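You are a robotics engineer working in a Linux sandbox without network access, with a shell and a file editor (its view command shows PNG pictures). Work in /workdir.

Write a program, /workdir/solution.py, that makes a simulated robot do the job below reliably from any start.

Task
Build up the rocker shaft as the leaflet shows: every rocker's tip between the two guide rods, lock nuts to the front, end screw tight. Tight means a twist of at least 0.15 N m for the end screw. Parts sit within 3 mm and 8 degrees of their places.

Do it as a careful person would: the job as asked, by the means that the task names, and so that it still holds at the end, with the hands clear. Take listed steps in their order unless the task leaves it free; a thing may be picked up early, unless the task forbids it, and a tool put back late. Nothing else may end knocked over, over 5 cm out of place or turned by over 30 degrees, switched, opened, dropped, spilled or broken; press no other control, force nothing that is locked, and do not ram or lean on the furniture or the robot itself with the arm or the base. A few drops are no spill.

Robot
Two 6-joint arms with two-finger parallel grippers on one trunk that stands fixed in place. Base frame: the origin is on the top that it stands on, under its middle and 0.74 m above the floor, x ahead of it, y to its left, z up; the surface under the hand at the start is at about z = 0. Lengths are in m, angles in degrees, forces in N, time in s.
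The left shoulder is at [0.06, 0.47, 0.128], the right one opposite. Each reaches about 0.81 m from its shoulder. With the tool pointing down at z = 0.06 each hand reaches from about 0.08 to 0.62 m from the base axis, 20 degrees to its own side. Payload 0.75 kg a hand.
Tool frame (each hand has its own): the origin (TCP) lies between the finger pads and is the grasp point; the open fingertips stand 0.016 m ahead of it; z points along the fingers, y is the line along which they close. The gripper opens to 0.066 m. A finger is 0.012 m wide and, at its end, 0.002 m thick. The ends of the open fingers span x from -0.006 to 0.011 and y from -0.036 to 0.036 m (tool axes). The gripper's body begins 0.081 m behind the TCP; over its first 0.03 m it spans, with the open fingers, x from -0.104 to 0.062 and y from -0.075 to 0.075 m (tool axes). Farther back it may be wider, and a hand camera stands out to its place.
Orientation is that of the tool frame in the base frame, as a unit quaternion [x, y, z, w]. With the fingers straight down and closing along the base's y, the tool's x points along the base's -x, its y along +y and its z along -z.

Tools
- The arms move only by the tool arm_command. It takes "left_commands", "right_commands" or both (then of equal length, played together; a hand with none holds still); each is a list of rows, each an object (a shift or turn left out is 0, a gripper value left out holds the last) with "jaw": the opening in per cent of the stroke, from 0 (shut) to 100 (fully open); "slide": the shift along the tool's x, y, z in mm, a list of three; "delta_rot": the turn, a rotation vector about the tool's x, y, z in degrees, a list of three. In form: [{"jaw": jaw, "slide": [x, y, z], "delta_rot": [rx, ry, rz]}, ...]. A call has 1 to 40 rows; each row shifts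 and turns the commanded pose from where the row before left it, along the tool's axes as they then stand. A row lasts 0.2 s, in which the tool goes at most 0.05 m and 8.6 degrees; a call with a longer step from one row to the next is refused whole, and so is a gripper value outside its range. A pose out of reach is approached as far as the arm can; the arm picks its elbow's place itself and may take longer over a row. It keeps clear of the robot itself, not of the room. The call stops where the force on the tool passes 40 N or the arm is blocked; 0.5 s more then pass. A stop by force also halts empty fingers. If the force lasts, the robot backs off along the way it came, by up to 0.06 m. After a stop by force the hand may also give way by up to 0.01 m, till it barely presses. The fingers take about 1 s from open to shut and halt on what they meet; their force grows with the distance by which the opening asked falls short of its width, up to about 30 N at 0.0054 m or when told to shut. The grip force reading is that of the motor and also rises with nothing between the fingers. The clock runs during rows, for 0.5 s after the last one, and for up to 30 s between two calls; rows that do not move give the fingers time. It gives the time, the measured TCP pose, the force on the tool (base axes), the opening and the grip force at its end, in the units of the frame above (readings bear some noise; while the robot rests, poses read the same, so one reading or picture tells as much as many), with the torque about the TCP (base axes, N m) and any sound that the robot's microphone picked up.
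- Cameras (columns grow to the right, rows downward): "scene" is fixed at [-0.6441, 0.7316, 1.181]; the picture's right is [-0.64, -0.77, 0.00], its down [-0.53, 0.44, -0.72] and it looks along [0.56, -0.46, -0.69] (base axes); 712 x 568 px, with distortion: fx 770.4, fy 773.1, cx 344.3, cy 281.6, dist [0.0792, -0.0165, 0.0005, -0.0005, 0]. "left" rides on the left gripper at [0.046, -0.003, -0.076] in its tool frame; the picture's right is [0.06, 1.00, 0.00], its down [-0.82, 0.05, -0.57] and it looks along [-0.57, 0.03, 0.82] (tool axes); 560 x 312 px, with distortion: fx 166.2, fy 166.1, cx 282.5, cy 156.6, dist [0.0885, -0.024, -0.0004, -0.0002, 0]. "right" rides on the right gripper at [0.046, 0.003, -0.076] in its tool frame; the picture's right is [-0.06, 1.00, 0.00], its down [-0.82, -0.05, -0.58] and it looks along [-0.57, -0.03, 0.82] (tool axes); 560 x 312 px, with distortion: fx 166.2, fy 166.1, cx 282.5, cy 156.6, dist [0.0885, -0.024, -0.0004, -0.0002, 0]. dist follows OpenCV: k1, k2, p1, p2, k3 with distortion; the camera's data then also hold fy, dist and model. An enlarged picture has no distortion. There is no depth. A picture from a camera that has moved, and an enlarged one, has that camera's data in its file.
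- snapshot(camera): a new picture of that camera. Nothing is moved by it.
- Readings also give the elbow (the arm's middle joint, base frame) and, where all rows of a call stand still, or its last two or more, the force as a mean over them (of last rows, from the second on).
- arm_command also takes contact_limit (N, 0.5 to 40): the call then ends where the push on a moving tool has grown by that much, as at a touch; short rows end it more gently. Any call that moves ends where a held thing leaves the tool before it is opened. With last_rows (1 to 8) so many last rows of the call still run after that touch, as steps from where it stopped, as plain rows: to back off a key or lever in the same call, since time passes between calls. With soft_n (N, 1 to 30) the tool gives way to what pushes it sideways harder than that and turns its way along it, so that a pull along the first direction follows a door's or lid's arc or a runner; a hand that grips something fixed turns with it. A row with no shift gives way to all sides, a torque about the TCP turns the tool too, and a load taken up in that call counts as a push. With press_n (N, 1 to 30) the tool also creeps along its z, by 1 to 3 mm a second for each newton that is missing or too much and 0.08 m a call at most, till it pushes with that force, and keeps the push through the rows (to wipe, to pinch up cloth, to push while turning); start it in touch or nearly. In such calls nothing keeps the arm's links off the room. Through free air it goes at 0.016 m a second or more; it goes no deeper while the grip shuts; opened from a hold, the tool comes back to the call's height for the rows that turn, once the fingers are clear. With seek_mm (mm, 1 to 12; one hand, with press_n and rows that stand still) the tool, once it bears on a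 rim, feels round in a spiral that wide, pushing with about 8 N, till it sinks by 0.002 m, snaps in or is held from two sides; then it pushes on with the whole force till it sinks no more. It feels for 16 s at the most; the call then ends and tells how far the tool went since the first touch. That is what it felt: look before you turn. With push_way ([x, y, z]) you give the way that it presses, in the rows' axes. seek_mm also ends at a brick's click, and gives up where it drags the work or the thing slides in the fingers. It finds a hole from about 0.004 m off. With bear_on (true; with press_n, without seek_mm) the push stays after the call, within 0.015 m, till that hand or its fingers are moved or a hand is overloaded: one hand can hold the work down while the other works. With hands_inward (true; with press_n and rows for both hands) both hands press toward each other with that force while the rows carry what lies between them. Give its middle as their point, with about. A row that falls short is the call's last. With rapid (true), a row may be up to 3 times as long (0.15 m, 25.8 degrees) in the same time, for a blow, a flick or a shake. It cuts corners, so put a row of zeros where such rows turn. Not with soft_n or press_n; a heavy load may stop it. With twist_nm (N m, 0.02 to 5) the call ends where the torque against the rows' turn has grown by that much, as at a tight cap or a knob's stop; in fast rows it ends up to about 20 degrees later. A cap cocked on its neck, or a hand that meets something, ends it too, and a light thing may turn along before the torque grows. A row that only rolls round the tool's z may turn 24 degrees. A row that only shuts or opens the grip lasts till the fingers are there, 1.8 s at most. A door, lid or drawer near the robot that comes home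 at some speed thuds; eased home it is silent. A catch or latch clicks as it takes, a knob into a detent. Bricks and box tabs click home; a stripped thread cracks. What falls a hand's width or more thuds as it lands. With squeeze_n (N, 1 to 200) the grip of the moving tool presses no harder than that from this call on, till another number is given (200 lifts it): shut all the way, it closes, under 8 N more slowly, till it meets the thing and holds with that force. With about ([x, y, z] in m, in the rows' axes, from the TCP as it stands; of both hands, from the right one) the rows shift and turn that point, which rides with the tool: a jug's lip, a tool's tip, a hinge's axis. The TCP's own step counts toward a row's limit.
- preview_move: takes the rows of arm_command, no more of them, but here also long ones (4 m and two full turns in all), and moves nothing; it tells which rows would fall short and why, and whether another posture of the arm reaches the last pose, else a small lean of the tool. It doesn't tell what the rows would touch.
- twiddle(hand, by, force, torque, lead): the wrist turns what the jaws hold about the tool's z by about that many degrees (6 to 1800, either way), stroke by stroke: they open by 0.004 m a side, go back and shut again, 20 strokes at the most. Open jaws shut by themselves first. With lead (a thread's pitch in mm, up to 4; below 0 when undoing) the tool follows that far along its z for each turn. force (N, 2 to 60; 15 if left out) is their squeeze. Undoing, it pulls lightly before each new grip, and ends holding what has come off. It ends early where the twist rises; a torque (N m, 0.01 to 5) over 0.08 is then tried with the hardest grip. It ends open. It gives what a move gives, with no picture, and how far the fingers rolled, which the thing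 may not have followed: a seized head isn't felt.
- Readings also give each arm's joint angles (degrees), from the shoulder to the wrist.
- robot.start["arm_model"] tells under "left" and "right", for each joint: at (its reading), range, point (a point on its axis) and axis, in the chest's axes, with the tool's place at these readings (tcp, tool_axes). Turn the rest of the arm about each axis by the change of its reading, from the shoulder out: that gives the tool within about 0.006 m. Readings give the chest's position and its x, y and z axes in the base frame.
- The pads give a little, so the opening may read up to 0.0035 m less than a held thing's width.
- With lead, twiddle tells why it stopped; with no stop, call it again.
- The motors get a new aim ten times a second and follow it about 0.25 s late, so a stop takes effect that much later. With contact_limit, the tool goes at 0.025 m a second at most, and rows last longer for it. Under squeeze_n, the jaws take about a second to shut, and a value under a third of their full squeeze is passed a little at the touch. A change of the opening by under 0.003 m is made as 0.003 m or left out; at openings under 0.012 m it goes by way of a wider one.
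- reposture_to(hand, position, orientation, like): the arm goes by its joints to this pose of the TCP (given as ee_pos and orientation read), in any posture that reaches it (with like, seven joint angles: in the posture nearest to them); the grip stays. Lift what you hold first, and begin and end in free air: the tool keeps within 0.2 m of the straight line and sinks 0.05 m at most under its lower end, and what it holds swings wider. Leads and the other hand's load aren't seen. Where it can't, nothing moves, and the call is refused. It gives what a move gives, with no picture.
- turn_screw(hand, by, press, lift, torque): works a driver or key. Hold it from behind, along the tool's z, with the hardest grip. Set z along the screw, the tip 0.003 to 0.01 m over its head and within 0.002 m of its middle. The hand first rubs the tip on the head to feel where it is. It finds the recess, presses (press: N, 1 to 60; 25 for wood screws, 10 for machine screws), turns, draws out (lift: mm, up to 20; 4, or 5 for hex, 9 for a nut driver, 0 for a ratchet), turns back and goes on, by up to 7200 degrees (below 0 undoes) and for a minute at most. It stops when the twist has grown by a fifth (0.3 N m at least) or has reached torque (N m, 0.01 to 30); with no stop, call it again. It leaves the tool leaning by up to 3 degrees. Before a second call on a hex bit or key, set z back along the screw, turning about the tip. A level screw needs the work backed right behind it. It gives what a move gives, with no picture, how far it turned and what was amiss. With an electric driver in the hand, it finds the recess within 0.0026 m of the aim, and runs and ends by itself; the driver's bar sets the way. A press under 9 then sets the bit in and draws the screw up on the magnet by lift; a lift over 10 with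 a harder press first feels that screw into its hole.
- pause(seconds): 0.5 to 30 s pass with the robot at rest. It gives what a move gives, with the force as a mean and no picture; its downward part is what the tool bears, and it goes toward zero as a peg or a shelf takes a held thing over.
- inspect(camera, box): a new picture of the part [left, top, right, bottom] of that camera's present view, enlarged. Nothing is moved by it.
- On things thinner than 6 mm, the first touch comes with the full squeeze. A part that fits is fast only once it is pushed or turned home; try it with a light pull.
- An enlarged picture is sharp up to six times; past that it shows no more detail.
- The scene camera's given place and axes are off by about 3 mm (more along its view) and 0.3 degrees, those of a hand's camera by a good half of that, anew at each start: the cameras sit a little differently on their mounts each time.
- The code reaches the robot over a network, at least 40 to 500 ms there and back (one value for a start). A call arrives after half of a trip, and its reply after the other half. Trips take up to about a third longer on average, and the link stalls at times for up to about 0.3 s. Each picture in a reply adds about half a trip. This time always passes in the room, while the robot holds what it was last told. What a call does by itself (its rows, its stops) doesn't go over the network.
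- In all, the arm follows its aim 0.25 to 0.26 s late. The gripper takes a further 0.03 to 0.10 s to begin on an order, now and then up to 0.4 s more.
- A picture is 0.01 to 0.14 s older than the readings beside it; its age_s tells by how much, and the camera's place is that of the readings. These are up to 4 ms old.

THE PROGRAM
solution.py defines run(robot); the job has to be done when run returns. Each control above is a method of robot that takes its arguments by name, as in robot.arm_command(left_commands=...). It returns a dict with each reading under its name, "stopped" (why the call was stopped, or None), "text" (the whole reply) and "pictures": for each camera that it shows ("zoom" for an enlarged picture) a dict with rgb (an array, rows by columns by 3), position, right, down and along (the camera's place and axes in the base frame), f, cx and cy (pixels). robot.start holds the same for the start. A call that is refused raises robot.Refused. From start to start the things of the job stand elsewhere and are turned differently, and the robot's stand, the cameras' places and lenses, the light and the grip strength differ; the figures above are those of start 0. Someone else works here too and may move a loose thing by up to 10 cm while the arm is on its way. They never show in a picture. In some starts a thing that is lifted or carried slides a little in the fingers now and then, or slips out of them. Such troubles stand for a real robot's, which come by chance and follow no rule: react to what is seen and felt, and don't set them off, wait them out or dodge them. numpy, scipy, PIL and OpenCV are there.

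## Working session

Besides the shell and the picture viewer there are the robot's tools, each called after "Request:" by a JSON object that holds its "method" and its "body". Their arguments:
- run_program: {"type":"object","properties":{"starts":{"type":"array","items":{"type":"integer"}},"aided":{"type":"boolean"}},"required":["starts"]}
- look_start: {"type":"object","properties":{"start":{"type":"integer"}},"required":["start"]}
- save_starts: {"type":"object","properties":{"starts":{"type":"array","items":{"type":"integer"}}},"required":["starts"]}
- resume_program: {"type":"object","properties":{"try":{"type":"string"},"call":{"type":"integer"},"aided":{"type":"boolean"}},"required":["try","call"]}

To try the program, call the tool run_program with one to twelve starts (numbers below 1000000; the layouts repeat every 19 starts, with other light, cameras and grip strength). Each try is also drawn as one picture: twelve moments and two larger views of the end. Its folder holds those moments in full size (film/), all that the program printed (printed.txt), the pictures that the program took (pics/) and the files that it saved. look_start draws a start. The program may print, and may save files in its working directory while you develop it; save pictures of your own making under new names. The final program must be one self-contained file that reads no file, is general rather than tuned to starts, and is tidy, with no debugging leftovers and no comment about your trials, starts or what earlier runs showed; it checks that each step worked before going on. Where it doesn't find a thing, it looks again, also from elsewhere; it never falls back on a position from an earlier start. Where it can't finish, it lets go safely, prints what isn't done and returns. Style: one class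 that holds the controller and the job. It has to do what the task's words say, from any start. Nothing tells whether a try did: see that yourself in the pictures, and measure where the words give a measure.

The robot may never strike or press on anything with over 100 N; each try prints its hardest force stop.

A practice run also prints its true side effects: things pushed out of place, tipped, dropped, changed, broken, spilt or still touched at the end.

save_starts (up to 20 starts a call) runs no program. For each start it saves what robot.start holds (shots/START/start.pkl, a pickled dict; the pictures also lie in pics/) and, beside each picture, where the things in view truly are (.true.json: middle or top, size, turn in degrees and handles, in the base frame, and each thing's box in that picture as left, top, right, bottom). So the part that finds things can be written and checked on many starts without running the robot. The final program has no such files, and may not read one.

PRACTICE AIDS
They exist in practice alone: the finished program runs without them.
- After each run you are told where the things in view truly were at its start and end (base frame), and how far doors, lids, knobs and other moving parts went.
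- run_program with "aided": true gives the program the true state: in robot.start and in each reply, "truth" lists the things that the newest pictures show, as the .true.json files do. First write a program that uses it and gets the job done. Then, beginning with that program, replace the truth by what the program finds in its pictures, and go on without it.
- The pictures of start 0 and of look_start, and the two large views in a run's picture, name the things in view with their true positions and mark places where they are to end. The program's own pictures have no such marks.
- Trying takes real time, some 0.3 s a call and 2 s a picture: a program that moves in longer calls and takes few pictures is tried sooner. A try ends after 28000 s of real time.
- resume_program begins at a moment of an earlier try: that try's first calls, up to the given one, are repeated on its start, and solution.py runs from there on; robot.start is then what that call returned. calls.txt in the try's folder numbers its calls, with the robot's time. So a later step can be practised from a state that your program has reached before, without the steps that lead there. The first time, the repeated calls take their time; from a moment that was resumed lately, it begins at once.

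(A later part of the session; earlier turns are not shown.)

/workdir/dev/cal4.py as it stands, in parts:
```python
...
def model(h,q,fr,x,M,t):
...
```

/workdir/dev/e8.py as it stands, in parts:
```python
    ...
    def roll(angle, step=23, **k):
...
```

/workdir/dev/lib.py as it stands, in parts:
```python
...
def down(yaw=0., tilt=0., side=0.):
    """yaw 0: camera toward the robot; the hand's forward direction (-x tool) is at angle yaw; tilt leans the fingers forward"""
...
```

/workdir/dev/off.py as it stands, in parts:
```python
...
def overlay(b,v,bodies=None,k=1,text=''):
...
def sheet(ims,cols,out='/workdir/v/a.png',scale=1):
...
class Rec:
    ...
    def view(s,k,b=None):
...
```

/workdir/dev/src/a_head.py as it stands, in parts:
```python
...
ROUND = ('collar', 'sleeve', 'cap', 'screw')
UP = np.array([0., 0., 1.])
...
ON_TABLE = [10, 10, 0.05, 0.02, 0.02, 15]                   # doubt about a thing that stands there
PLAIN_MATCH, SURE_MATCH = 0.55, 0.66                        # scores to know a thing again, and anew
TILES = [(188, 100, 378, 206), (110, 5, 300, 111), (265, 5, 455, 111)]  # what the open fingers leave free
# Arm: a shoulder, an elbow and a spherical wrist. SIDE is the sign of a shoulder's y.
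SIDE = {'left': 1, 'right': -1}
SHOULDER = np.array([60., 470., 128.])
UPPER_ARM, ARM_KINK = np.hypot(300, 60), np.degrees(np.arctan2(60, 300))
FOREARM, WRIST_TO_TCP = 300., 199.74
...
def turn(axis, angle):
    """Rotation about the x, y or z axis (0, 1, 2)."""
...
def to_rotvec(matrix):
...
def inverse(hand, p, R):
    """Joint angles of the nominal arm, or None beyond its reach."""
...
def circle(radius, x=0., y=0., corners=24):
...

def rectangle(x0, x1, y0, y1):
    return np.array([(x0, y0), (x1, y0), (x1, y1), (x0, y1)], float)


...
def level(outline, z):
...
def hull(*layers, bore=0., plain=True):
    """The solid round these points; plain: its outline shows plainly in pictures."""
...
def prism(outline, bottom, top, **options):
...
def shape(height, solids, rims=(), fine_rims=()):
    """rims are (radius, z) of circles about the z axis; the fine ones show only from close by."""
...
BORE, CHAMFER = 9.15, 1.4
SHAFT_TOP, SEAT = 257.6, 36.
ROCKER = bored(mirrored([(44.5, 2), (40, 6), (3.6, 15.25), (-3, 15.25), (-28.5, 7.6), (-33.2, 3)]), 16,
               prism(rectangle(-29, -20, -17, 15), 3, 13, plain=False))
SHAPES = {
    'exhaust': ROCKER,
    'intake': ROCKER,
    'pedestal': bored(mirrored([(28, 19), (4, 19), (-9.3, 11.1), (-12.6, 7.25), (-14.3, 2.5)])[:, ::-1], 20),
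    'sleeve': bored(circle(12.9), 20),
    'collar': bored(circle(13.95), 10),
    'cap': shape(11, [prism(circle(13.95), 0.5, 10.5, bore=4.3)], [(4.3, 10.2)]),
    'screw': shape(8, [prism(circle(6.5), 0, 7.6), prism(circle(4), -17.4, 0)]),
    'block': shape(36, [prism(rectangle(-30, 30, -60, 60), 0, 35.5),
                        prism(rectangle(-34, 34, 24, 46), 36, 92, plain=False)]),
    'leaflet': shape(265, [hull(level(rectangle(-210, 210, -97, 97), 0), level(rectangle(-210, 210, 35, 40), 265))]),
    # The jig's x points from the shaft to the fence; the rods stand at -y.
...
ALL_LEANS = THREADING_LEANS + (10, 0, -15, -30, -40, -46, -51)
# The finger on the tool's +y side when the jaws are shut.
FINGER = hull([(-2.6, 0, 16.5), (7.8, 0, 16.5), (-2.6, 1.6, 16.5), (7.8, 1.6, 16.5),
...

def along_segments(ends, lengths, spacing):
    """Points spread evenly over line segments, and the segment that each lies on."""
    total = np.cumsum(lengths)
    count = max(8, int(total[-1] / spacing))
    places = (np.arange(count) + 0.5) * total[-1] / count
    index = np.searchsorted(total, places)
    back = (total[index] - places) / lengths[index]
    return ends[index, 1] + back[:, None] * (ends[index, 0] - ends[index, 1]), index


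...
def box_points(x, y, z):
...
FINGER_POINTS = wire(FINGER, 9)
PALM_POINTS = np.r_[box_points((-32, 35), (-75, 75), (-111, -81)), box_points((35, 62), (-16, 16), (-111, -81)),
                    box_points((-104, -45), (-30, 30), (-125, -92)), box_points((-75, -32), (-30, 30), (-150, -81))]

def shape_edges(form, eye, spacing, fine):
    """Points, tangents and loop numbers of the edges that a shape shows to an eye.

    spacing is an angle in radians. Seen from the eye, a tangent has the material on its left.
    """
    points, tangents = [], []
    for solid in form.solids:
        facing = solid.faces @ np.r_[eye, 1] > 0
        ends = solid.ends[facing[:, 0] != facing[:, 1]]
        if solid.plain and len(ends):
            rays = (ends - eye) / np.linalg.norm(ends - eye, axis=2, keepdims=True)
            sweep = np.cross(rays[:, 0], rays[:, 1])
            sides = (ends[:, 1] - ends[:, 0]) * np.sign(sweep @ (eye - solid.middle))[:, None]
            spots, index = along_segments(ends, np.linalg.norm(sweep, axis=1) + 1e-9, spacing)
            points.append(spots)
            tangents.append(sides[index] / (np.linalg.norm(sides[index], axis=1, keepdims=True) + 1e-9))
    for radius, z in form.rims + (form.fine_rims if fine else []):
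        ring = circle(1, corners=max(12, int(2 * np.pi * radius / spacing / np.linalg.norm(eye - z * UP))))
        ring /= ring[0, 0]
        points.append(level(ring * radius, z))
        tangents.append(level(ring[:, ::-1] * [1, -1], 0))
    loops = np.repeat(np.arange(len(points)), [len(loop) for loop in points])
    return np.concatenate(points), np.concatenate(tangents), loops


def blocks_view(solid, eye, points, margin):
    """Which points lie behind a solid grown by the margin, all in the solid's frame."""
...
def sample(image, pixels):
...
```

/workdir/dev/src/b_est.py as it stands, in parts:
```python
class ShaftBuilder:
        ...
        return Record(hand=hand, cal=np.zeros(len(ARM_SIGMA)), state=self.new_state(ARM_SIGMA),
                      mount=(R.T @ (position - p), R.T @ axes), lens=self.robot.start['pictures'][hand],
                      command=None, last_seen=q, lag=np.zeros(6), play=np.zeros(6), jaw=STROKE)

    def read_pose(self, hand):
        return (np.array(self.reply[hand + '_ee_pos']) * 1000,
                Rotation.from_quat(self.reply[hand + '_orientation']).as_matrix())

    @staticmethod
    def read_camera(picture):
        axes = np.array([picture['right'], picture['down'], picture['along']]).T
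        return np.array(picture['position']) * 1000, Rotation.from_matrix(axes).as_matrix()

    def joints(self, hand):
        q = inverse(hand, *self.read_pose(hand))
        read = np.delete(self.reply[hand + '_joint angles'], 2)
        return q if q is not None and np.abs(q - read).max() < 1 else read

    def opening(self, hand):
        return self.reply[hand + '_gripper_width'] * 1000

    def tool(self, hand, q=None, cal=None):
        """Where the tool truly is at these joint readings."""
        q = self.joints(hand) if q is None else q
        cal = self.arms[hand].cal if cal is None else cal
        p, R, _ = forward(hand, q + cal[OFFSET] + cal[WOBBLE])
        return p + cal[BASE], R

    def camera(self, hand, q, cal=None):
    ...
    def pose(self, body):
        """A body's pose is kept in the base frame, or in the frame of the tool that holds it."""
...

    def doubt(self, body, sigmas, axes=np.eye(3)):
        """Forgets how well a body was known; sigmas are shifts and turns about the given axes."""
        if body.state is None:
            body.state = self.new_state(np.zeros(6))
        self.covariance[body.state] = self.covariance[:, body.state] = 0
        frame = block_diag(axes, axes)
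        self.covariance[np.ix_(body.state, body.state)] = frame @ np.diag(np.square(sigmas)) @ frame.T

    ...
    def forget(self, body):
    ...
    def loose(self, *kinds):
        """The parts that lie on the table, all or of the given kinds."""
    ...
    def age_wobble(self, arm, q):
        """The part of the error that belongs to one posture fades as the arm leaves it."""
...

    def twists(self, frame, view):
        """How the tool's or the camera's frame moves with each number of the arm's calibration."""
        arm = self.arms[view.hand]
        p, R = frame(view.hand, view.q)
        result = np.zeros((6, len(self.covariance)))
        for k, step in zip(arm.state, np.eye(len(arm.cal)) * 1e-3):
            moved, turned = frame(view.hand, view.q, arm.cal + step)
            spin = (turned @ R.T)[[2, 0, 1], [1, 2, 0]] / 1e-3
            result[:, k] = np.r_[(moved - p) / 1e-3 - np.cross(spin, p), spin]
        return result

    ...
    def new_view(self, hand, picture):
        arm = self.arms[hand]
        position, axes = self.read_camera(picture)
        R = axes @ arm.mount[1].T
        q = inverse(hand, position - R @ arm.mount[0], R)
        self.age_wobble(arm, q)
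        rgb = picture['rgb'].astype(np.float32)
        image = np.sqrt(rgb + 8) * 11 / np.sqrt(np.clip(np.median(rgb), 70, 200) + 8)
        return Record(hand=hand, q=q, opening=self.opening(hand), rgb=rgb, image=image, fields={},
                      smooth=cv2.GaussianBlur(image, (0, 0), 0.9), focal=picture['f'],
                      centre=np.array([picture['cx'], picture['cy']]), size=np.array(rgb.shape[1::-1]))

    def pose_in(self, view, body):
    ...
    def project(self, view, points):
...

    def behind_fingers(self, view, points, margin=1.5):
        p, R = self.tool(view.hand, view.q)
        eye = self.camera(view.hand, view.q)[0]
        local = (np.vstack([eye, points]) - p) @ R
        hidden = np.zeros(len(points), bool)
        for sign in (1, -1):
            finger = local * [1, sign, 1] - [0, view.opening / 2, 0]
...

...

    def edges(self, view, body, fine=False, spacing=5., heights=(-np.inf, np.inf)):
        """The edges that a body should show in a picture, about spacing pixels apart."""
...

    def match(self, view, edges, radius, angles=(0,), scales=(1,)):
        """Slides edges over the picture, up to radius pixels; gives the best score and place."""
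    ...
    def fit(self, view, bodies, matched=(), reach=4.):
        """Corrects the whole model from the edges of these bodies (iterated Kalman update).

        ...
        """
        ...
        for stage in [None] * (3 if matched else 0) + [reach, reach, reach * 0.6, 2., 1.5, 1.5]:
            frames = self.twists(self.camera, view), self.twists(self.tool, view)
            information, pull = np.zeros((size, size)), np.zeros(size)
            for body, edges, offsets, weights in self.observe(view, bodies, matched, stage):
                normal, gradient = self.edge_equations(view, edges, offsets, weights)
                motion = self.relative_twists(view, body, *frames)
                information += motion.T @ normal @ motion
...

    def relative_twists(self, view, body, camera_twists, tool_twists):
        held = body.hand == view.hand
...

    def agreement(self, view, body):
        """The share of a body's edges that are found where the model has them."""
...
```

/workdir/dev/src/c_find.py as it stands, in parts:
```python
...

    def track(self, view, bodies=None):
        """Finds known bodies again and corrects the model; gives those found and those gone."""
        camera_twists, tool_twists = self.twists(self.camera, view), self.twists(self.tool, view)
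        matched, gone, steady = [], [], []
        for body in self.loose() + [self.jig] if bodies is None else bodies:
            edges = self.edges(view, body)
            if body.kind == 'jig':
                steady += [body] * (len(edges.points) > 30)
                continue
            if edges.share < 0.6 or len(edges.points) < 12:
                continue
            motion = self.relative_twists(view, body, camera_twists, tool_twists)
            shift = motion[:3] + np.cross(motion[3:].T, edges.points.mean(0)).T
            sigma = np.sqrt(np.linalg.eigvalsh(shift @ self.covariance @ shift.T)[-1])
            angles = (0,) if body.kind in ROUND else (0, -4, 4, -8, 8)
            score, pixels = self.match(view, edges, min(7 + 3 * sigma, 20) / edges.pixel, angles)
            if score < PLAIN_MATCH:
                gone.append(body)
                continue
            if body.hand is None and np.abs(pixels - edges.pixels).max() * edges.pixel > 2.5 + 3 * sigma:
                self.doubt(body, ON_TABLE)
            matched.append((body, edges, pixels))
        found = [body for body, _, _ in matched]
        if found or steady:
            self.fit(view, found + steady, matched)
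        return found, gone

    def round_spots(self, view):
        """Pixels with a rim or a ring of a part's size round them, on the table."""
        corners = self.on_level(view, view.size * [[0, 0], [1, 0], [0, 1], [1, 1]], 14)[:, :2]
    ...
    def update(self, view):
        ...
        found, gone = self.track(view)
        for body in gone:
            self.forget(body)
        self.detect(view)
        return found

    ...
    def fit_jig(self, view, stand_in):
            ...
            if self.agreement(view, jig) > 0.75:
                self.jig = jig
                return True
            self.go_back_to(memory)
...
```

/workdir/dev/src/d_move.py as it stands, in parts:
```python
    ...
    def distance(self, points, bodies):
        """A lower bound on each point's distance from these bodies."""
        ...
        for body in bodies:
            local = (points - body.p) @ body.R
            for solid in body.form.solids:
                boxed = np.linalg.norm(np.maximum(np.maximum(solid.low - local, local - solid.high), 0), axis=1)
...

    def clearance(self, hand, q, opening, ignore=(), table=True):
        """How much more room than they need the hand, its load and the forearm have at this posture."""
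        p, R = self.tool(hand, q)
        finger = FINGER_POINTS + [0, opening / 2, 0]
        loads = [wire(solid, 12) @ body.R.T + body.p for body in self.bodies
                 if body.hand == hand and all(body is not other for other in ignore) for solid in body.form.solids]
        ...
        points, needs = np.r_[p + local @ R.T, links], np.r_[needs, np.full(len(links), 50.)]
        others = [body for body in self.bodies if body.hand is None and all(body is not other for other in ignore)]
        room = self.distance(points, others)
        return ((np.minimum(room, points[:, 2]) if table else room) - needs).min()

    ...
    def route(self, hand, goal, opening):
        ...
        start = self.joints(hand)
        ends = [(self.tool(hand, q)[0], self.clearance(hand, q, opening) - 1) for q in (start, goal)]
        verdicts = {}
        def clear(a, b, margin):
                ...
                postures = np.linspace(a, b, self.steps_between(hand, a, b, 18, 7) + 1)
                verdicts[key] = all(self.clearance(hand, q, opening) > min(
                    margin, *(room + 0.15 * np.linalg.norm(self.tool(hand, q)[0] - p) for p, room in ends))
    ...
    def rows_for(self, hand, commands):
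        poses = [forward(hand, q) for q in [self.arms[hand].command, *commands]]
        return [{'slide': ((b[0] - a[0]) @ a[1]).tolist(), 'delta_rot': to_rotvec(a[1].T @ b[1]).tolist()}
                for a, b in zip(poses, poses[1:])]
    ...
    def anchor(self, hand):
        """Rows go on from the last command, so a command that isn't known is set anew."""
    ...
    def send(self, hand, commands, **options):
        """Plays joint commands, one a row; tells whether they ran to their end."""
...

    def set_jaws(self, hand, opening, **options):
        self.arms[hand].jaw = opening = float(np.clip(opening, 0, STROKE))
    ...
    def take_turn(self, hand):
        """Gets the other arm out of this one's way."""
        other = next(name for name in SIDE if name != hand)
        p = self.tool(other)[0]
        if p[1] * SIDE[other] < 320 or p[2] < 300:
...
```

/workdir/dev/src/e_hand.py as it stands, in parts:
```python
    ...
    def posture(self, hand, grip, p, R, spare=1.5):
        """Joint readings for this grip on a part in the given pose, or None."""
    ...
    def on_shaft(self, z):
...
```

View /workdir/v/a.png

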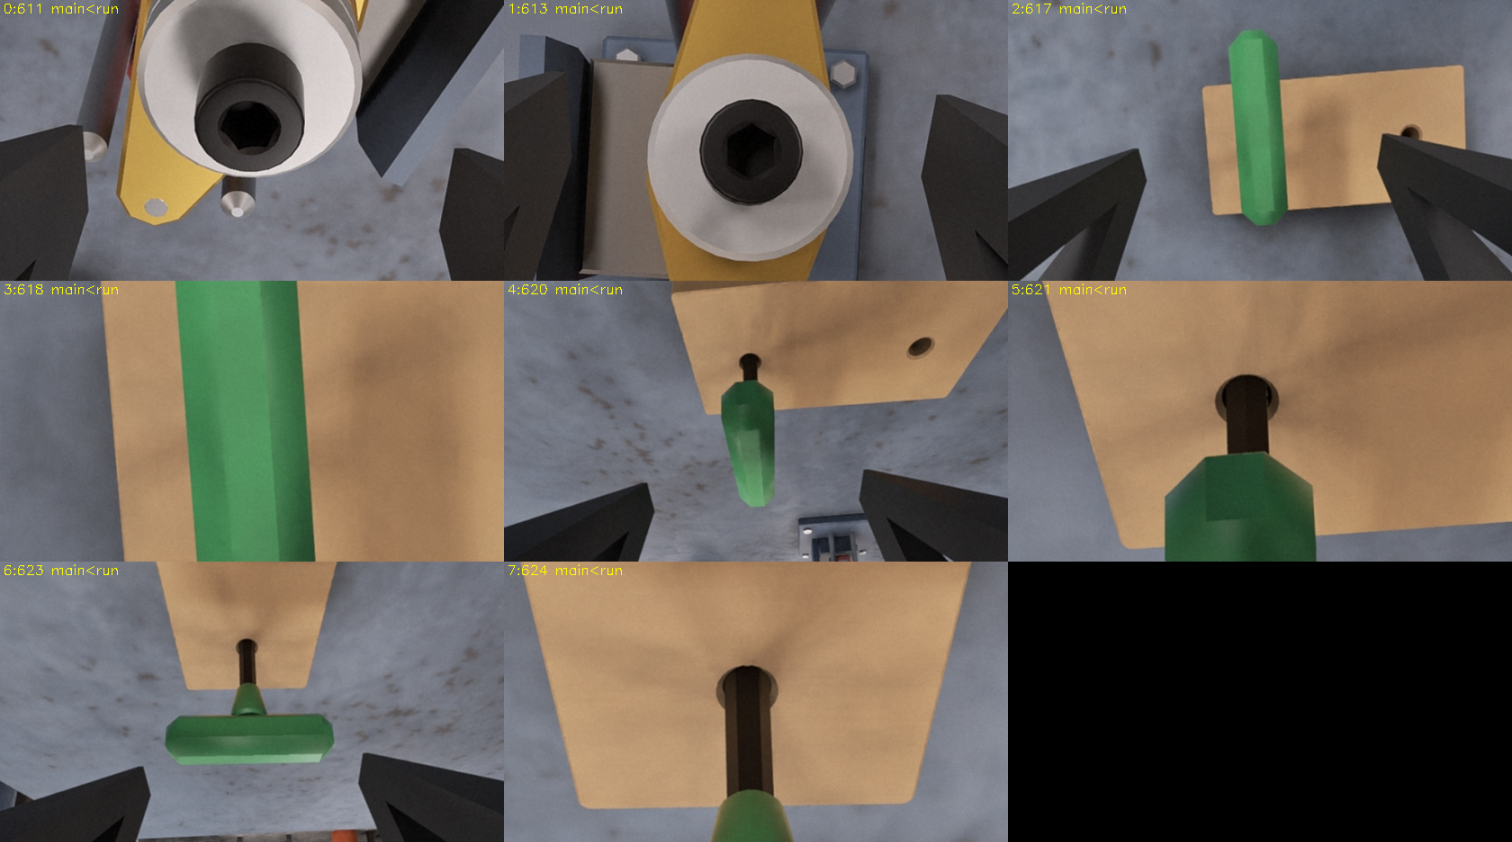

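```bash
cd /workdir
cp -r dev/src dev/src_ctx4
python3 - <<'EOF'
import re
p='dev/src/a_head.py';s=open(p).read()
s=s.replace('''def rectangle(x0, x1, y0, y1):''','''def polygon(width, corners, first=0.):
    """A regular outline, so wide across its flats, with its first corner at that angle."""
    angles = np.radians(first + np.arange(corners) * 360 / corners)
    return np.c_[np.cos(angles), np.sin(angles)] * width / 2 / np.cos(np.pi / corners)


def rectangle(x0, x1, y0, y1):''')
s=s.replace('''SHAFT_TOP, SEAT = 257.6, 36.
''','''SHAFT_TOP, SEAT = 257.6, 36.
CAP_SEAT, CAP_TOP = 253.6, 264.6
SCREW_HEAD, SCREW_LENGTH, SCREW_PITCH = 8., 18., 1.25
SCREW_IN_BLOCK, KEY_IN_BLOCK = np.array([0., -70., 36.]), np.array([0., 0., 6.])
HANDLE = np.array([0., 0., 76.])                            # the middle of the key's T-handle
''')
s=s.replace('''    'screw': shape(8, [prism(circle(6.5), 0, 7.6), prism(circle(4), -17.4, 0)]),
    'block': shape(36, [prism(rectangle(-30, 30, -60, 60), 0, 35.5),
                        prism(rectangle(-34, 34, 24, 46), 36, 92, plain=False)]),
''','''    'screw': shape(SCREW_HEAD, [prism(circle(6.5), 0, 7.6), prism(circle(4), -17.4, 0)]),
    'key': shape(84, [prism(polygon(6, 6), 0, 55), hull(level(circle(4.5), 55), level(circle(6.3), 68)),
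                      hull(*[np.roll(level(polygon(width, 8, 22.5), x), 1, 1) + HANDLE
                             for width, x in ((9, -32), (16, -27.5), (16, 27.5), (9, 32))])]),
    # The block's origin lies under the key's hole.
    'block': shape(36, [prism(rectangle(-30, 30, -95, 25), 0, 35.5)], [], [(4.75, 36)]),
''')
old=s[s.index('# The finger on the tool'):s.index('def along_segments')]
s=s.replace(old,'''# The finger on the tool's +y side when the jaws are shut, and the boxes that hold the rest of a hand.
FINGER = hull([(-2.6, 0, 16.5), (7.8, 0, 16.5), (-2.6, 1.6, 16.5), (7.8, 1.6, 16.5),
               (-27, 7, -56), (28, 5, -50), (-27, 24, -56), (29, 24, -48),
               (-20, 7, -81), (20, 7, -81), (-20, 26, -81), (20, 26, -81)])
PALM = [((-32, 35), (-75, 75), (-111, -81)), ((35, 62), (-16, 16), (-111, -81)),
        ((-104, -45), (-30, 30), (-125, -92)), ((-75, -32), (-30, 30), (-150, -81))]
SHAPES['finger'] = shape(0, [FINGER])
SHAPES['palm'] = shape(0, [*(prism(rectangle(*x, *y), *z) for x, y, z in PALM), prism(circle(45, corners=8), -240, -111)])


''')
old=s[s.index('PALM_POINTS = '):s.index('def shape_edges')]
s=s.replace(old,'''PALM_POINTS = np.concatenate([box_points(*box) for box in PALM])


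''')
s=s.replace('''SIDE = {'left': 1, 'right': -1}
''','''SIDE = {'left': 1, 'right': -1}
OTHER = {'left': 'right', 'right': 'left'}
''')
open(p,'w').write(s)

p='dev/src/b_est.py';s=open(p).read()
s=s.replace('''    @staticmethod
    def new_body(kind, p, yaw=0.):
        return Record(kind=kind, form=SHAPES[kind], p=np.array(p, float), R=turn(2, yaw),
                      hand=None, state=None, mounted=False)
''','''    @staticmethod
    def new_body(kind, p, yaw=0.):
        return Record(kind=kind, form=SHAPES[kind], p=np.array(p, float), R=turn(2, yaw),
                      hand=None, state=None, mounted=False)

    def limbs(self, hand):
        """A hand as bodies that stand in the way: two fingers, then the palm."""
        p, R = self.tool(hand)
        fingers = [Record(kind='finger', form=SHAPES['finger'], p=p + R[:, 1] * sign * self.opening(hand) / 2,
                          R=R * [1, sign, 1], hand=None) for sign in (1, -1)]
        return fingers + [Record(kind='palm', form=SHAPES['palm'], p=p, R=R, hand=None)]
''')
s=s.replace('''    def twists(self, frame, view):
        """How the tool's or the camera's frame moves with each number of the arm's calibration."""
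        arm = self.arms[view.hand]
        p, R = frame(view.hand, view.q)
''','''    def twists(self, frame, hand, q):
        """How the tool's or the camera's frame moves with each number of the arm's calibration."""
        arm = self.arms[hand]
        p, R = frame(hand, q)
''')
s=s.replace("moved, turned = frame(view.hand, view.q, arm.cal + step)","moved, turned = frame(hand, q, arm.cal + step)")
s=s.replace('''        self.age_wobble(arm, q)
        rgb =''','''        self.age_wobble(arm, q)
        self.age_wobble(self.arms[OTHER[hand]], self.joints(OTHER[hand]))
        rgb =''')
old=s[s.index('    def behind_fingers'):s.index('    def edges(')]
s=s.replace(old,'''    def behind(self, view, points, body, margin):
        p, R = self.pose_in(view, body)
        local = (np.vstack([self.camera(view.hand, view.q)[0], points]) - p) @ R
        return np.any([blocks_view(solid, local[0], local[1:], margin) for solid in body.form.solids], 0)

    def behind_hands(self, view, points, margin=1.5):
        return np.any([self.behind(view, points, limb, margin)
                       for limb in self.limbs(view.hand)[:2] + self.limbs(OTHER[view.hand])], 0)

    def visible(self, view, points, owner=None):
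        pixels = self.project(view, points)
        seen = ((pixels > 3) & (pixels < view.size - 4)).all(1)
        if not seen.any():
            return seen
        seen &= ~self.behind_hands(view, points)
        for body in self.bodies:
            if body is not owner and not (owner and body.kind == owner.kind == 'jig'):
                seen &= ~self.behind(view, points, body, 0.2)
        return seen & ~self.behind(view, points, owner, -0.45) if owner else seen

''')
s=s.replace('''            frames = self.twists(self.camera, view), self.twists(self.tool, view)
''','''            camera_twists = self.twists(self.camera, view.hand, view.q)
''')
s=s.replace("motion = self.relative_twists(view, body, *frames)","motion = self.relative_twists(view, body, camera_twists)")
old=s[s.index('    def relative_twists'):s.index('    def agreement')]
s=s.replace(old,'''    def relative_twists(self, view, body, camera_twists):
        """How a body moves against the camera with each number of the model."""
        motion, axes = -camera_twists, np.eye(3)
        if body.hand:
            q = view.q if body.hand == view.hand else self.joints(body.hand)
            motion, axes = motion + self.twists(self.tool, body.hand, q), self.tool(body.hand, q)[1]
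        if body.state is not None:
            p, spins = self.pose_in(view, body)[0], np.radians(axes)
            motion[:, body.state] += np.block([[axes, np.cross(p, spins.T).T], [np.zeros((3, 3)), spins]])
        return motion

''')
open(p,'w').write(s)
EOF
grep -n "behind_fingers\|twists(" dev/src/*.py
```

```text
dev/src/b_est.py:141:    def twists(self, frame, hand, q):
dev/src/b_est.py:265:            camera_twists = self.twists(self.camera, view.hand, view.q)
dev/src/b_est.py:269:                motion = self.relative_twists(view, body, camera_twists)
dev/src/b_est.py:305:    def relative_twists(self, view, body, camera_twists):
dev/src/b_est.py:310:            motion, axes = motion + self.twists(self.tool, body.hand, q), self.tool(body.hand, q)[1]
dev/src/c_find.py:5:        camera_twists, tool_twists = self.twists(self.camera, view), self.twists(self.tool, view)
dev/src/c_find.py:14:            motion = self.relative_twists(view, body, camera_twists, tool_twists)
dev/src/c_find.py:157:        free = ~self.behind_fingers(view, points.reshape(-1, 3), 3).reshape(x.shape) & (y < 0.6 * view.size[1])
```

```bash
cd /workdir; python3 - <<'EOF'
p='dev/src/b_est.py';s=open(p).read()
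old=s[s.index('    def limbs(self, hand):'):s.index('    def doubt(')]
s=s.replace(old,'''    def limbs(self, hand):
        """A hand as bodies that stand in the way: two fingers, then the palm."""
        fingers = [Record(form=SHAPES['finger'], p=np.array([0, sign * self.opening(hand) / 2, 0]),
                          R=np.diag([1., sign, 1.]), hand=hand) for sign in (1, -1)]
        return fingers + [Record(form=SHAPES['palm'], p=np.zeros(3), R=np.eye(3), hand=hand)]

''')
s=s.replace('''        return np.any([self.behind(view, points, limb, margin)
                       for limb in self.limbs(view.hand)[:2] + self.limbs(OTHER[view.hand])], 0)
''','''        return np.any([self.behind(view, points, limb, margin) for limb in view.limbs], 0)
''')
s=s.replace('''        return Record(hand=hand, q=q, opening=self.opening(hand), rgb=rgb, image=image, fields={},
''','''        return Record(hand=hand, q=q, limbs=self.limbs(hand)[:2] + self.limbs(OTHER[hand]), rgb=rgb, image=image, fields={},
''')
s=s.replace('''    def joints(self, hand):
        q = inverse(hand, *self.read_pose(hand))
        read = np.delete(self.reply[hand + '_joint angles'], 2)
        return q if q is not None and np.abs(q - read).max() < 1 else read
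''','''    def joints(self, hand):
        """The joint readings, in the finer form that the reading of the pose gives."""
        if hand not in self.reply:
            q = inverse(hand, *self.read_pose(hand))
            read = np.delete(self.reply[hand + '_joint angles'], 2)
            self.reply[hand] = q if q is not None and np.abs(q - read).max() < 1 else read
        return self.reply[hand]
''')
open(p,'w').write(s)

p='dev/src/c_find.py';s=open(p).read()
old=s[s.index('    def track('):s.index('    def round_spots')]
s=s.replace(old,'''    def track(self, view, bodies=None):
        """Finds known bodies again and corrects the model; gives those found and those gone."""
        camera_twists = self.twists(self.camera, view.hand, view.q)
        matched, gone, steady = [], [], []
        for body in self.loose() + [self.jig] if bodies is None else bodies:
            edges = self.edges(view, body)
            if body.state is self.jig.state:
                steady += [body] * (len(edges.points) > 30)
                continue
            if edges.share < (0.6 if bodies is None else 0.2) or len(edges.points) < 12:
                continue
            motion = self.relative_twists(view, body, camera_twists)
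            shift = motion[:3] + np.cross(motion[3:].T, edges.points.mean(0)).T
            sigma = np.sqrt(np.linalg.eigvalsh(shift @ self.covariance @ shift.T)[-1])
            angles = (0,) if body.kind in ROUND else (0, -4, 4, -8, 8)
            radius = 2 + 3 * sigma if body.mounted else 7 + 3 * sigma
            score, pixels = self.match(view, edges, min(radius, 20) / edges.pixel, angles)
            if score < PLAIN_MATCH:
                gone.append(body)
                continue
            if not body.mounted and np.abs(pixels - edges.pixels).max() * edges.pixel > 2 + 3 * sigma:
                self.doubt(body, IN_HAND if body.hand else ON_TABLE)
            matched.append((body, edges, pixels))
        found = [body for body, _, _ in matched]
        if found or steady:
            self.fit(view, found + steady, matched)
        return found, gone

''')
s=s.replace("self.behind_fingers(view","self.behind_hands(view")
open(p,'w').write(s)

p='dev/src/a_head.py';s=open(p).read()
s=s.replace('''PLAIN_MATCH, SURE''','''IN_HAND = [2, 1, 2, 2, 4, 2]                                # and about one just taken, in tool axes
PLAIN_MATCH, SURE''')
open(p,'w').write(s)

p='dev/src/d_move.py';s=open(p).read()
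s=s.replace('''            local = (points - body.p) @ body.R
''','''            p, R = self.pose(body)
            local = (points - p) @ R
''')
s=s.replace('''        others = [body for body in self.bodies if body.hand is None and all(body is not other for other in ignore)]
        room = self.distance(points, others)
''','''        others = [body for body in self.bodies if body.hand != hand and all(body is not other for other in ignore)]
        room = self.distance(points, others + self.limbs(OTHER[hand]) * beside)
''')
s=s.replace("def clearance(self, hand, q, opening, ignore=(), table=True):","def clearance(self, hand, q, opening, ignore=(), beside=False):")
s=s.replace('''        """How much more room than they need the hand, its load and the forearm have at this posture."""''','''        """How much more room than they need the hand, its load and the forearm have at this posture.

        beside: the other hand stays where it is now.
        """''')
s=s.replace("return ((np.minimum(room, points[:, 2]) if table else room) - needs).min()","return (np.minimum(room, points[:, 2]) - needs).min()")
s=s.replace("self.clearance(hand, q, opening) - 1) for q in (start, goal)]","self.clearance(hand, q, opening, beside=True) - 1) for q in (start, goal)]")
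s=s.replace("verdicts[key] = all(self.clearance(hand, q, opening) > min(","verdicts[key] = all(self.clearance(hand, q, opening, beside=True) > min(")
s=s.replace("""        return [{'slide': ((b[0] - a[0]) @ a[1]).tolist(), 'delta_rot': to_rotvec(a[1].T @ b[1]).tolist()}""","""        return [{'slide': ((b[0] - a[0]) @ a[1]).round(5).tolist(), 'delta_rot': to_rotvec(a[1].T @ b[1]).round(5).tolist()}""")
s=s.replace('''        other = next(name for name in SIDE if name != hand)
''','''        other = OTHER[hand]
''')
s=s.replace('''    def set_jaws(self''','''    def roll(self, hand, angle):
        """Turns the last joint alone, which leaves the tool's axis where it is."""
        arm = self.arms[hand]
        if arm.command is None:
            self.anchor(hand)
        goal = arm.command - [0, 0, 0, 0, 0, SIDE[hand] * angle]
        return self.send(hand, [*np.linspace(arm.command, goal, int(abs(angle) / 22) + 2)[1:], goal])

    def set_jaws(self''')
open(p,'w').write(s)
EOF
cat > dev/t13.py <<'EOF'
from off import *
def socket_angle(b, view, screw):
    angles=np.arange(0,60,1.)
    normals=turn(2,0)[:0]
    sc=[]
    top=screw.p+8*UP
    gx,gy=(cv2.Sobel(cv2.GaussianBlur(view.image.sum(2),(0,0),1.5),cv2.CV_32F,*o) for o in((1,0),(0,1)))
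    out=[]
    for width in (6.1,6.5,6.9,7.3):
        sc=[]
        for a in angles:
            c=polygon(width,6,a);t=np.linspace(.12,.88,9)[:,None,None]
            pts=level((c*(1-t)+np.roll(c,-1,0)*t).reshape(-1,2),0)+top
            n=level(np.tile(polygon(2,6,a+30)*np.cos(np.pi/6),(9,1)),0)
            ins,outs=(sample(view.smooth,b.project(view,pts+k*0.25*n)).sum(1) for k in(-1,1))
            sc.append(np.mean(outs-ins))
        sc=np.array(sc);out.append((int(angles[sc.argmax()]),round(float(sc.max()),1),round(float(sc.min()),1)))
    return out
ims=[]
for run,ks in (('022',range(13)),('023',range(3)),('025',range(2))):
  r=Rec(run)
  for k in ks:
    b,v=r.view(k)
    for x in b.bodies:
        if x.kind=='block': b.forget(x)
    for x in b.stack: x.state=b.jig.state; x.p=b.on_shaft(x.p[2])
    screw=next(x for x in b.bodies if x.kind=='screw')
    t=[t for t in r.shots[k]['truth'] if t['name']=='end screw'][0]
    screw.p=b.on_shaft(t['centre'][2]*1000+5+1); screw.R=np.eye(3); b.doubt(screw,[.2,.2,1.5,.1,.1,.1])
    f,g=b.track(v,[screw,b.stack[-1],b.jig])
    print(run,k,len(f),screw.p-b.jig.p,t['centre'][2],t['yaw'],(t['yaw']+30)%60,'agree %.2f'%b.agreement(v,screw),socket_angle(b,v,screw))
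    ims.append(overlay(b,v,[screw,b.stack[-1]]))
sheet(ims[::2],3,scale=0.9)
EOF
cd dev; python3 t13.py
```

```text
[0 t=933 v0]  track screw ok p [249.33   1.69 272.2 ] axis [0. 0.] yaw -0.0 agree 0.90   jig [249.39   1.34]
[0 t=933 v0]  track cap unseen p [249.39   1.34 253.66] axis [-0.02 -0.  ] yaw -104.9 agree 0.79   jig [249.39   1.34]
022 0 1 [ -0.07   0.35 272.16] 0.267 118.0 28.0 agree 0.90 [(16, 3.6, 3.4), (14, 6.3, 6.0), (31, 8.3, 8.1), (37, 7.3, 7.1)]
[0 t=955 v0]  track screw ok p [249.14   1.62 269.56] axis [-0. -0.] yaw 0.0 agree 0.69   jig [249.44   1.45]
[0 t=955 v0]  track cap unseen p [249.44   1.45 253.66] axis [-0.01 -0.  ] yaw -104.9 agree 0.94   jig [249.44   1.45]
022 1 1 [ -0.3    0.18 269.51] 0.266 -175.0 35.0 agree 0.69 [(59, 1.8, 1.1), (59, 1.9, 1.1), (58, 2.0, 1.4), (22, 2.0, 1.6)]
[0 t=974 v0]  track screw ok p [249.16   1.63 268.85] axis [-0. -0.] yaw -0.0 agree 0.65   jig [249.45   1.39]
[0 t=974 v0]  track cap unseen p [249.45   1.39 253.66] axis [-0.01 -0.  ] yaw -104.9 agree 0.94   jig [249.45   1.39]
022 2 1 [ -0.3    0.24 268.81] 0.265 -116.0 34.0 agree 0.65 [(58, 1.7, 1.3), (57, 1.8, 1.3), (57, 1.8, 1.4), (54, 1.9, 1.3)]
[0 t=992 v0]  track screw ok p [249.22   1.66 269.85] axis [-0. -0.] yaw 0.0 agree 0.95   jig [249.37   1.4 ]
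[0 t=992 v0]  track cap unseen p [249.37   1.4  253.66] axis [-0.01 -0.  ] yaw -104.9 agree 0.95   jig [249.37   1.4 ]
022 3 1 [ -0.14   0.26 269.82] 0.264 -52.0 38.0 agree 0.95 [(33, 5.8, 4.8), (36, 6.0, 5.3), (15, 5.1, 4.8), (11, 4.0, 3.2)]
[0 t=1009 v0]  track screw ok p [249.23   1.67 268.71] axis [-0. -0.] yaw 0.0 agree 0.95   jig [249.34   1.46]
[0 t=1009 v0]  track cap unseen p [249.34   1.46 253.66] axis [-0. -0.] yaw -104.9 agree 0.96   jig [249.34   1.46]
022 4 1 [ -0.12   0.21 268.68] 0.263 79.0 49.0 agree 0.95 [(48, 7.1, 5.4), (40, 5.9, 5.5), (24, 4.9, 4.1), (27, 3.7, 3.0)]
[0 t=1026 v0]  track screw ok p [249.24   1.69 268.14] axis [0. 0.] yaw -0.0 agree 0.98   jig [249.59   0.86]
[0 t=1026 v0]  track cap unseen p [249.59   0.86 253.66] axis [-0.  0.] yaw -104.9 agree 0.35   jig [249.59   0.86]
022 5 1 [ -0.35   0.83 268.1 ] 0.262 -165.0 45.0 agree 0.98 [(11, 4.3, 4.0), (25, 5.7, 5.3), (30, 6.3, 5.8), (29, 5.0, 4.8)]
[0 t=1046 v0]  track screw ok p [249.25   1.7  267.22] axis [-0.  0.] yaw -0.0 agree 1.00   jig [249.71   0.55]
[0 t=1046 v0]  track cap unseen p [249.71   0.55 253.66] axis [-0.01  0.  ] yaw -104.9 agree 0.52   jig [249.71   0.55]
022 6 1 [ -0.46   1.15 267.18] 0.261 -94.0 56.0 agree 1.00 [(50, 4.0, 3.8), (16, 5.1, 4.7), (24, 5.6, 5.2), (31, 4.5, 4.3)]
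[0 t=1055 v0]  track screw ok p [249.24   1.7  266.43] axis [-0.  0.] yaw -0.0 agree 0.97   jig [249.64   0.76]
[0 t=1055 v0]  track cap unseen p [249.64   0.76 253.66] axis [-0.01  0.  ] yaw -104.9 agree 0.50   jig [249.64   0.76]
022 7 1 [ -0.4    0.94 266.39] 0.261 128.0 38.0 agree 0.97 [(56, 4.4, 4.2), (26, 5.6, 5.5), (19, 6.3, 6.2), (12, 5.1, 4.9)]
[0 t=1064 v0]  track screw ok p [249.27   1.71 265.82] axis [-0.  0.] yaw -0.0 agree 1.00   jig [249.51   1.06]
[0 t=1064 v0]  track cap unseen p [249.51   1.06 253.66] axis [-0. -0.] yaw -104.9 agree 0.41   jig [249.51   1.06]
022 8 1 [ -0.24   0.65 265.78] 0.26 -37.0 53.0 agree 1.00 [(53, 5.3, 4.6), (37, 6.2, 5.8), (32, 6.8, 6.2), (30, 5.1, 4.8)]
[0 t=1072 v0]  track screw ok p [249.25   1.7  265.42] axis [-0.  0.] yaw -0.0 agree 1.00   jig [249.5    1.05]
[0 t=1072 v0]  track cap unseen p [249.5    1.05 253.66] axis [-0. -0.] yaw -104.9 agree 0.44   jig [249.5    1.05]
022 9 1 [ -0.25   0.65 265.38] 0.26 -178.0 32.0 agree 1.00 [(29, 5.3, 4.8), (51, 6.3, 6.1), (57, 6.7, 6.3), (57, 5.0, 4.7)]
[0 t=1082 v0]  track screw ok p [249.25   1.7  265.27] axis [-0.  0.] yaw 0.0 agree 1.00   jig [249.55   1.  ]
[0 t=1082 v0]  track cap unseen p [249.55   1.   253.66] axis [-0. -0.] yaw -104.9 agree 0.40   jig [249.55   1.  ]
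022 10 1 [ -0.3    0.71 265.24] 0.26 108.0 18.0 agree 1.00 [(17, 5.3, 4.9), (48, 6.4, 6.0), (46, 6.9, 6.3), (54, 5.2, 4.9)]
[0 t=1089 v0]  track screw ok p [249.26   1.69 265.49] axis [0. 0.] yaw -0.0 agree 1.00   jig [249.41   1.38]
[0 t=1089 v0]  track cap unseen p [249.41   1.38 253.66] axis [-0.01 -0.01] yaw -104.9 agree 0.85   jig [249.41   1.38]
022 11 1 [ -0.15   0.31 265.45] 0.26 108.0 18.0 agree 1.00 [(33, 6.7, 6.3), (45, 8.5, 7.9), (53, 8.9, 8.3), (55, 6.6, 6.3)]Traceback (most recent call last):
  File "/workdir/dev/t13.py", line 23, in <module>
    b,v=r.view(k)
        ~~~~~~^^^
  File "/workdir/dev/off.py", line 43, in view
    sh=s.shots[k]
       ~~~~~~~^^^
IndexError: list index out of range
```

View /workdir/v/a.png

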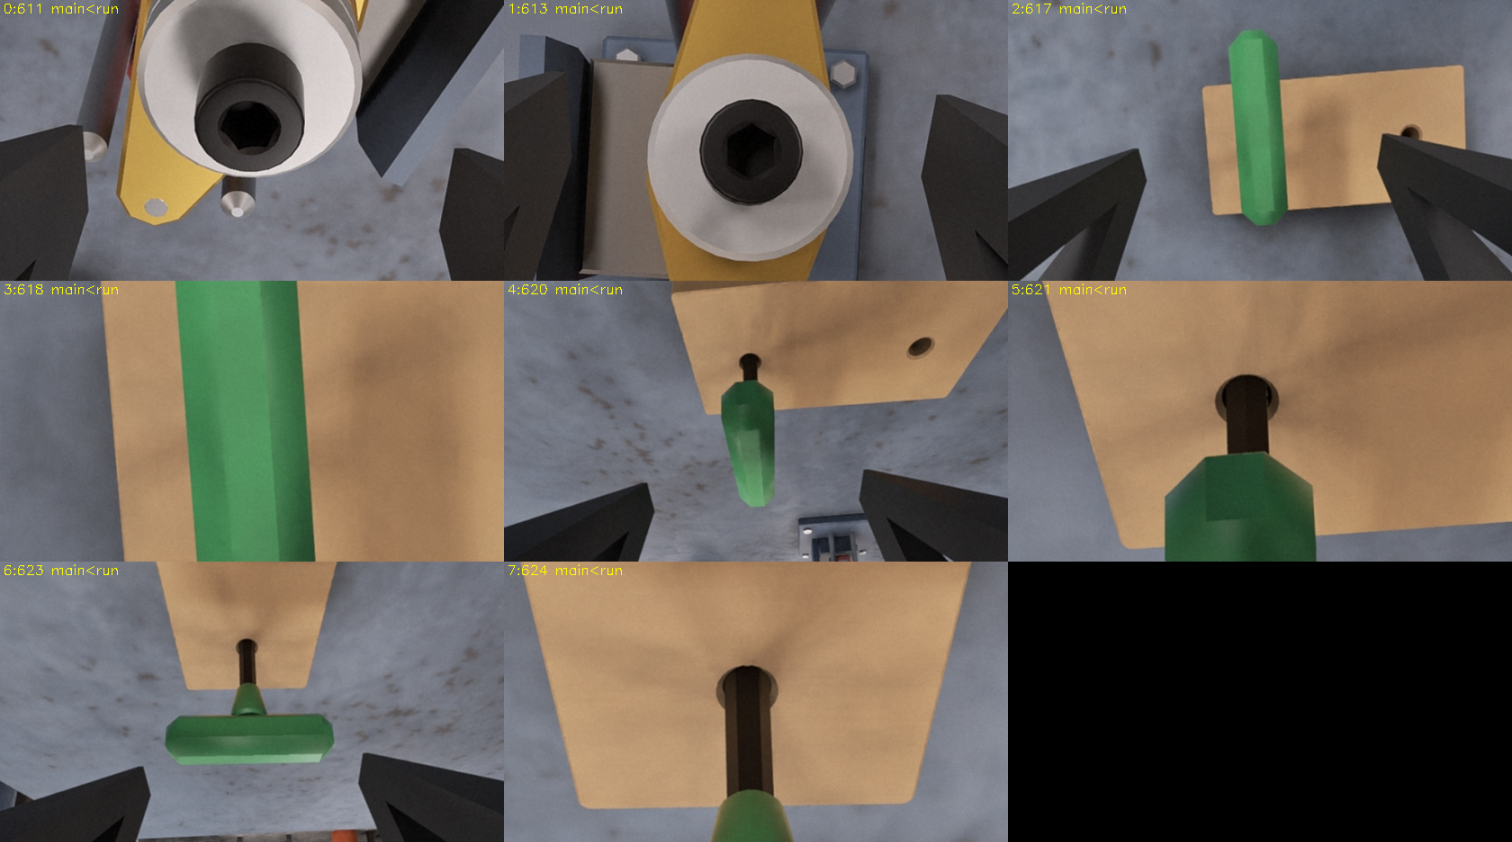

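```bash
cd /workdir; python3 - <<'EOF'
p='dev/src/c_find.py';s=open(p).read()
old=s[s.index('    def track('):s.index('    def round_spots')]
s=s.replace(old,'''    def track(self, view, bodies=None):
        """Finds known bodies again and corrects the model; gives those found and those gone."""
        camera_twists = self.twists(self.camera, view.hand, view.q)
        matched, gone = [], []
        for body in self.loose() + [self.jig] if bodies is None else bodies:
            edges = self.edges(view, body)
            if edges.share < (0.6 if bodies is None and not body.mounted else 0.02) or len(edges.points) < 15:
                continue
            motion = self.relative_twists(view, body, camera_twists)
            shift = motion[:3] + np.cross(motion[3:].T, edges.points.mean(0)).T
            sigma = np.sqrt(np.linalg.eigvalsh(shift @ self.covariance @ shift.T)[-1])
            angles = (0,) if body.kind in ROUND + ('jig',) else (0, -4, 4, -8, 8)
            radius = min((1.5 if body.mounted else 7) + 3 * sigma, 20)
            score, pixels = self.match(view, edges, radius / edges.pixel, angles)
            if score < PLAIN_MATCH:
                gone.append(body)
                continue
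            if not body.mounted and np.abs(pixels - edges.pixels).max() * edges.pixel > 2 + 3 * sigma:
                self.doubt(body, IN_HAND if body.hand else ON_TABLE)
            matched.append((body, edges, pixels))
        found = [body for body, _, _ in matched]
        if found:
            self.fit(view, found, matched)
        return found, gone

''')
s=s.replace('''        for body in gone:
            self.forget(body)
''','''        for body in gone:
            if not body.mounted:
                self.forget(body)
''')
s=s.replace('''                self.jig = jig
''','''                self.jig, jig.mounted = jig, True
''')
open(p,'w').write(s)
p='dev/t13.py';s=open(p).read()
s=s.replace("range(13)","range(12)").replace("    for x in b.stack:","    b.verbose=False;b.jig.mounted=True\n    for x in b.stack:")
s=s.replace("'agree %.2f'%b.agreement(v,screw)","'agree %.2f %.2f %.2f'%(b.agreement(v,screw),b.agreement(v,b.stack[-1]),b.agreement(v,b.jig))")
open(p,'w').write(s)
EOF
cd dev; python3 t13.py
```

```text
022 0 3 [ -0.06   0.35 272.16] 0.267 118.0 28.0 agree 0.88 0.80 0.79 [(16, 3.6, 3.4), (18, 6.3, 6.0), (31, 8.3, 8.1), (34, 7.3, 7.1)]
022 1 3 [ -0.22   0.1  269.99] 0.266 -175.0 35.0 agree 0.62 0.79 0.28 [(58, 1.7, 1.0), (1, 1.9, 1.0), (0, 2.0, 1.4), (24, 2.0, 1.6)]
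022 2 3 [ -0.21   0.05 268.76] 0.265 -116.0 34.0 agree 0.63 0.96 0.10 [(58, 1.6, 1.2), (1, 1.9, 1.4), (59, 2.2, 1.7), (56, 2.2, 1.9)]
022 3 3 [ -0.41   0.82 269.81] 0.264 -52.0 38.0 agree 0.60 0.96 0.22 [(30, 3.6, 2.5), (23, 2.8, 2.1), (14, 2.5, 2.1), (5, 2.2, 2.0)]
022 4 3 [ -0.07   0.05 268.47] 0.263 79.0 49.0 agree 0.95 0.96 0.79 [(48, 7.1, 5.4), (40, 5.9, 5.5), (24, 4.9, 4.1), (27, 3.7, 3.1)]
022 5 3 [  0.03   0.02 268.36] 0.262 -165.0 45.0 agree 0.95 0.98 0.79 [(14, 4.4, 4.0), (29, 5.6, 5.2), (32, 5.9, 5.4), (35, 4.8, 4.5)]
022 6 3 [  0.01   0.1  267.49] 0.261 -94.0 56.0 agree 0.97 0.98 0.83 [(15, 4.3, 3.9), (21, 5.0, 4.6), (26, 5.0, 4.7), (33, 4.0, 3.8)]
022 7 3 [ -0.03   0.16 267.19] 0.261 128.0 38.0 agree 0.90 0.98 0.97 [(13, 4.7, 3.9), (34, 5.4, 4.9), (36, 5.3, 4.7), (45, 4.3, 4.0)]
022 8 3 [  0.1   -0.11 265.87] 0.26 -37.0 53.0 agree 1.00 0.97 0.79 [(58, 5.3, 4.7), (36, 6.3, 5.9), (32, 6.7, 6.2), (24, 5.0, 4.7)]
022 9 3 [  0.09  -0.12 265.42] 0.26 -178.0 32.0 agree 1.00 0.97 0.82 [(29, 5.3, 4.8), (51, 6.3, 6.1), (57, 6.7, 6.3), (56, 4.9, 4.6)]
022 10 3 [  0.04  -0.1  265.49] 0.26 108.0 18.0 agree 1.00 0.97 0.60 [(13, 5.3, 4.9), (49, 6.4, 6.0), (46, 6.9, 6.3), (54, 5.2, 4.9)]
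022 11 3 [ -0.05   0.09 265.79] 0.26 108.0 18.0 agree 1.00 0.95 0.22 [(33, 6.7, 6.3), (45, 8.5, 8.0), (53, 8.8, 8.4), (55, 6.5, 6.2)]
023 0 3 [  0.53  -0.51 264.48] 0.26 107.0 17.0 agree 0.98 0.85 0.67 [(16, 3.2, 2.9), (53, 3.0, 2.7), (57, 2.6, 2.2), (51, 1.8, 1.5)]
023 1 3 [  0.08   0.06 265.39] 0.26 104.0 14.0 agree 0.98 0.87 0.83 [(42, 3.9, 3.7), (39, 6.9, 6.7), (26, 8.8, 8.7), (40, 7.5, 7.4)]Traceback (most recent call last):
  File "/workdir/dev/t13.py", line 23, in <module>
    b,v=r.view(k)
        ~~~~~~^^^
  File "/workdir/dev/off.py", line 43, in view
    sh=s.shots[k]
       ~~~~~~~^^^
IndexError: list index out of range
```

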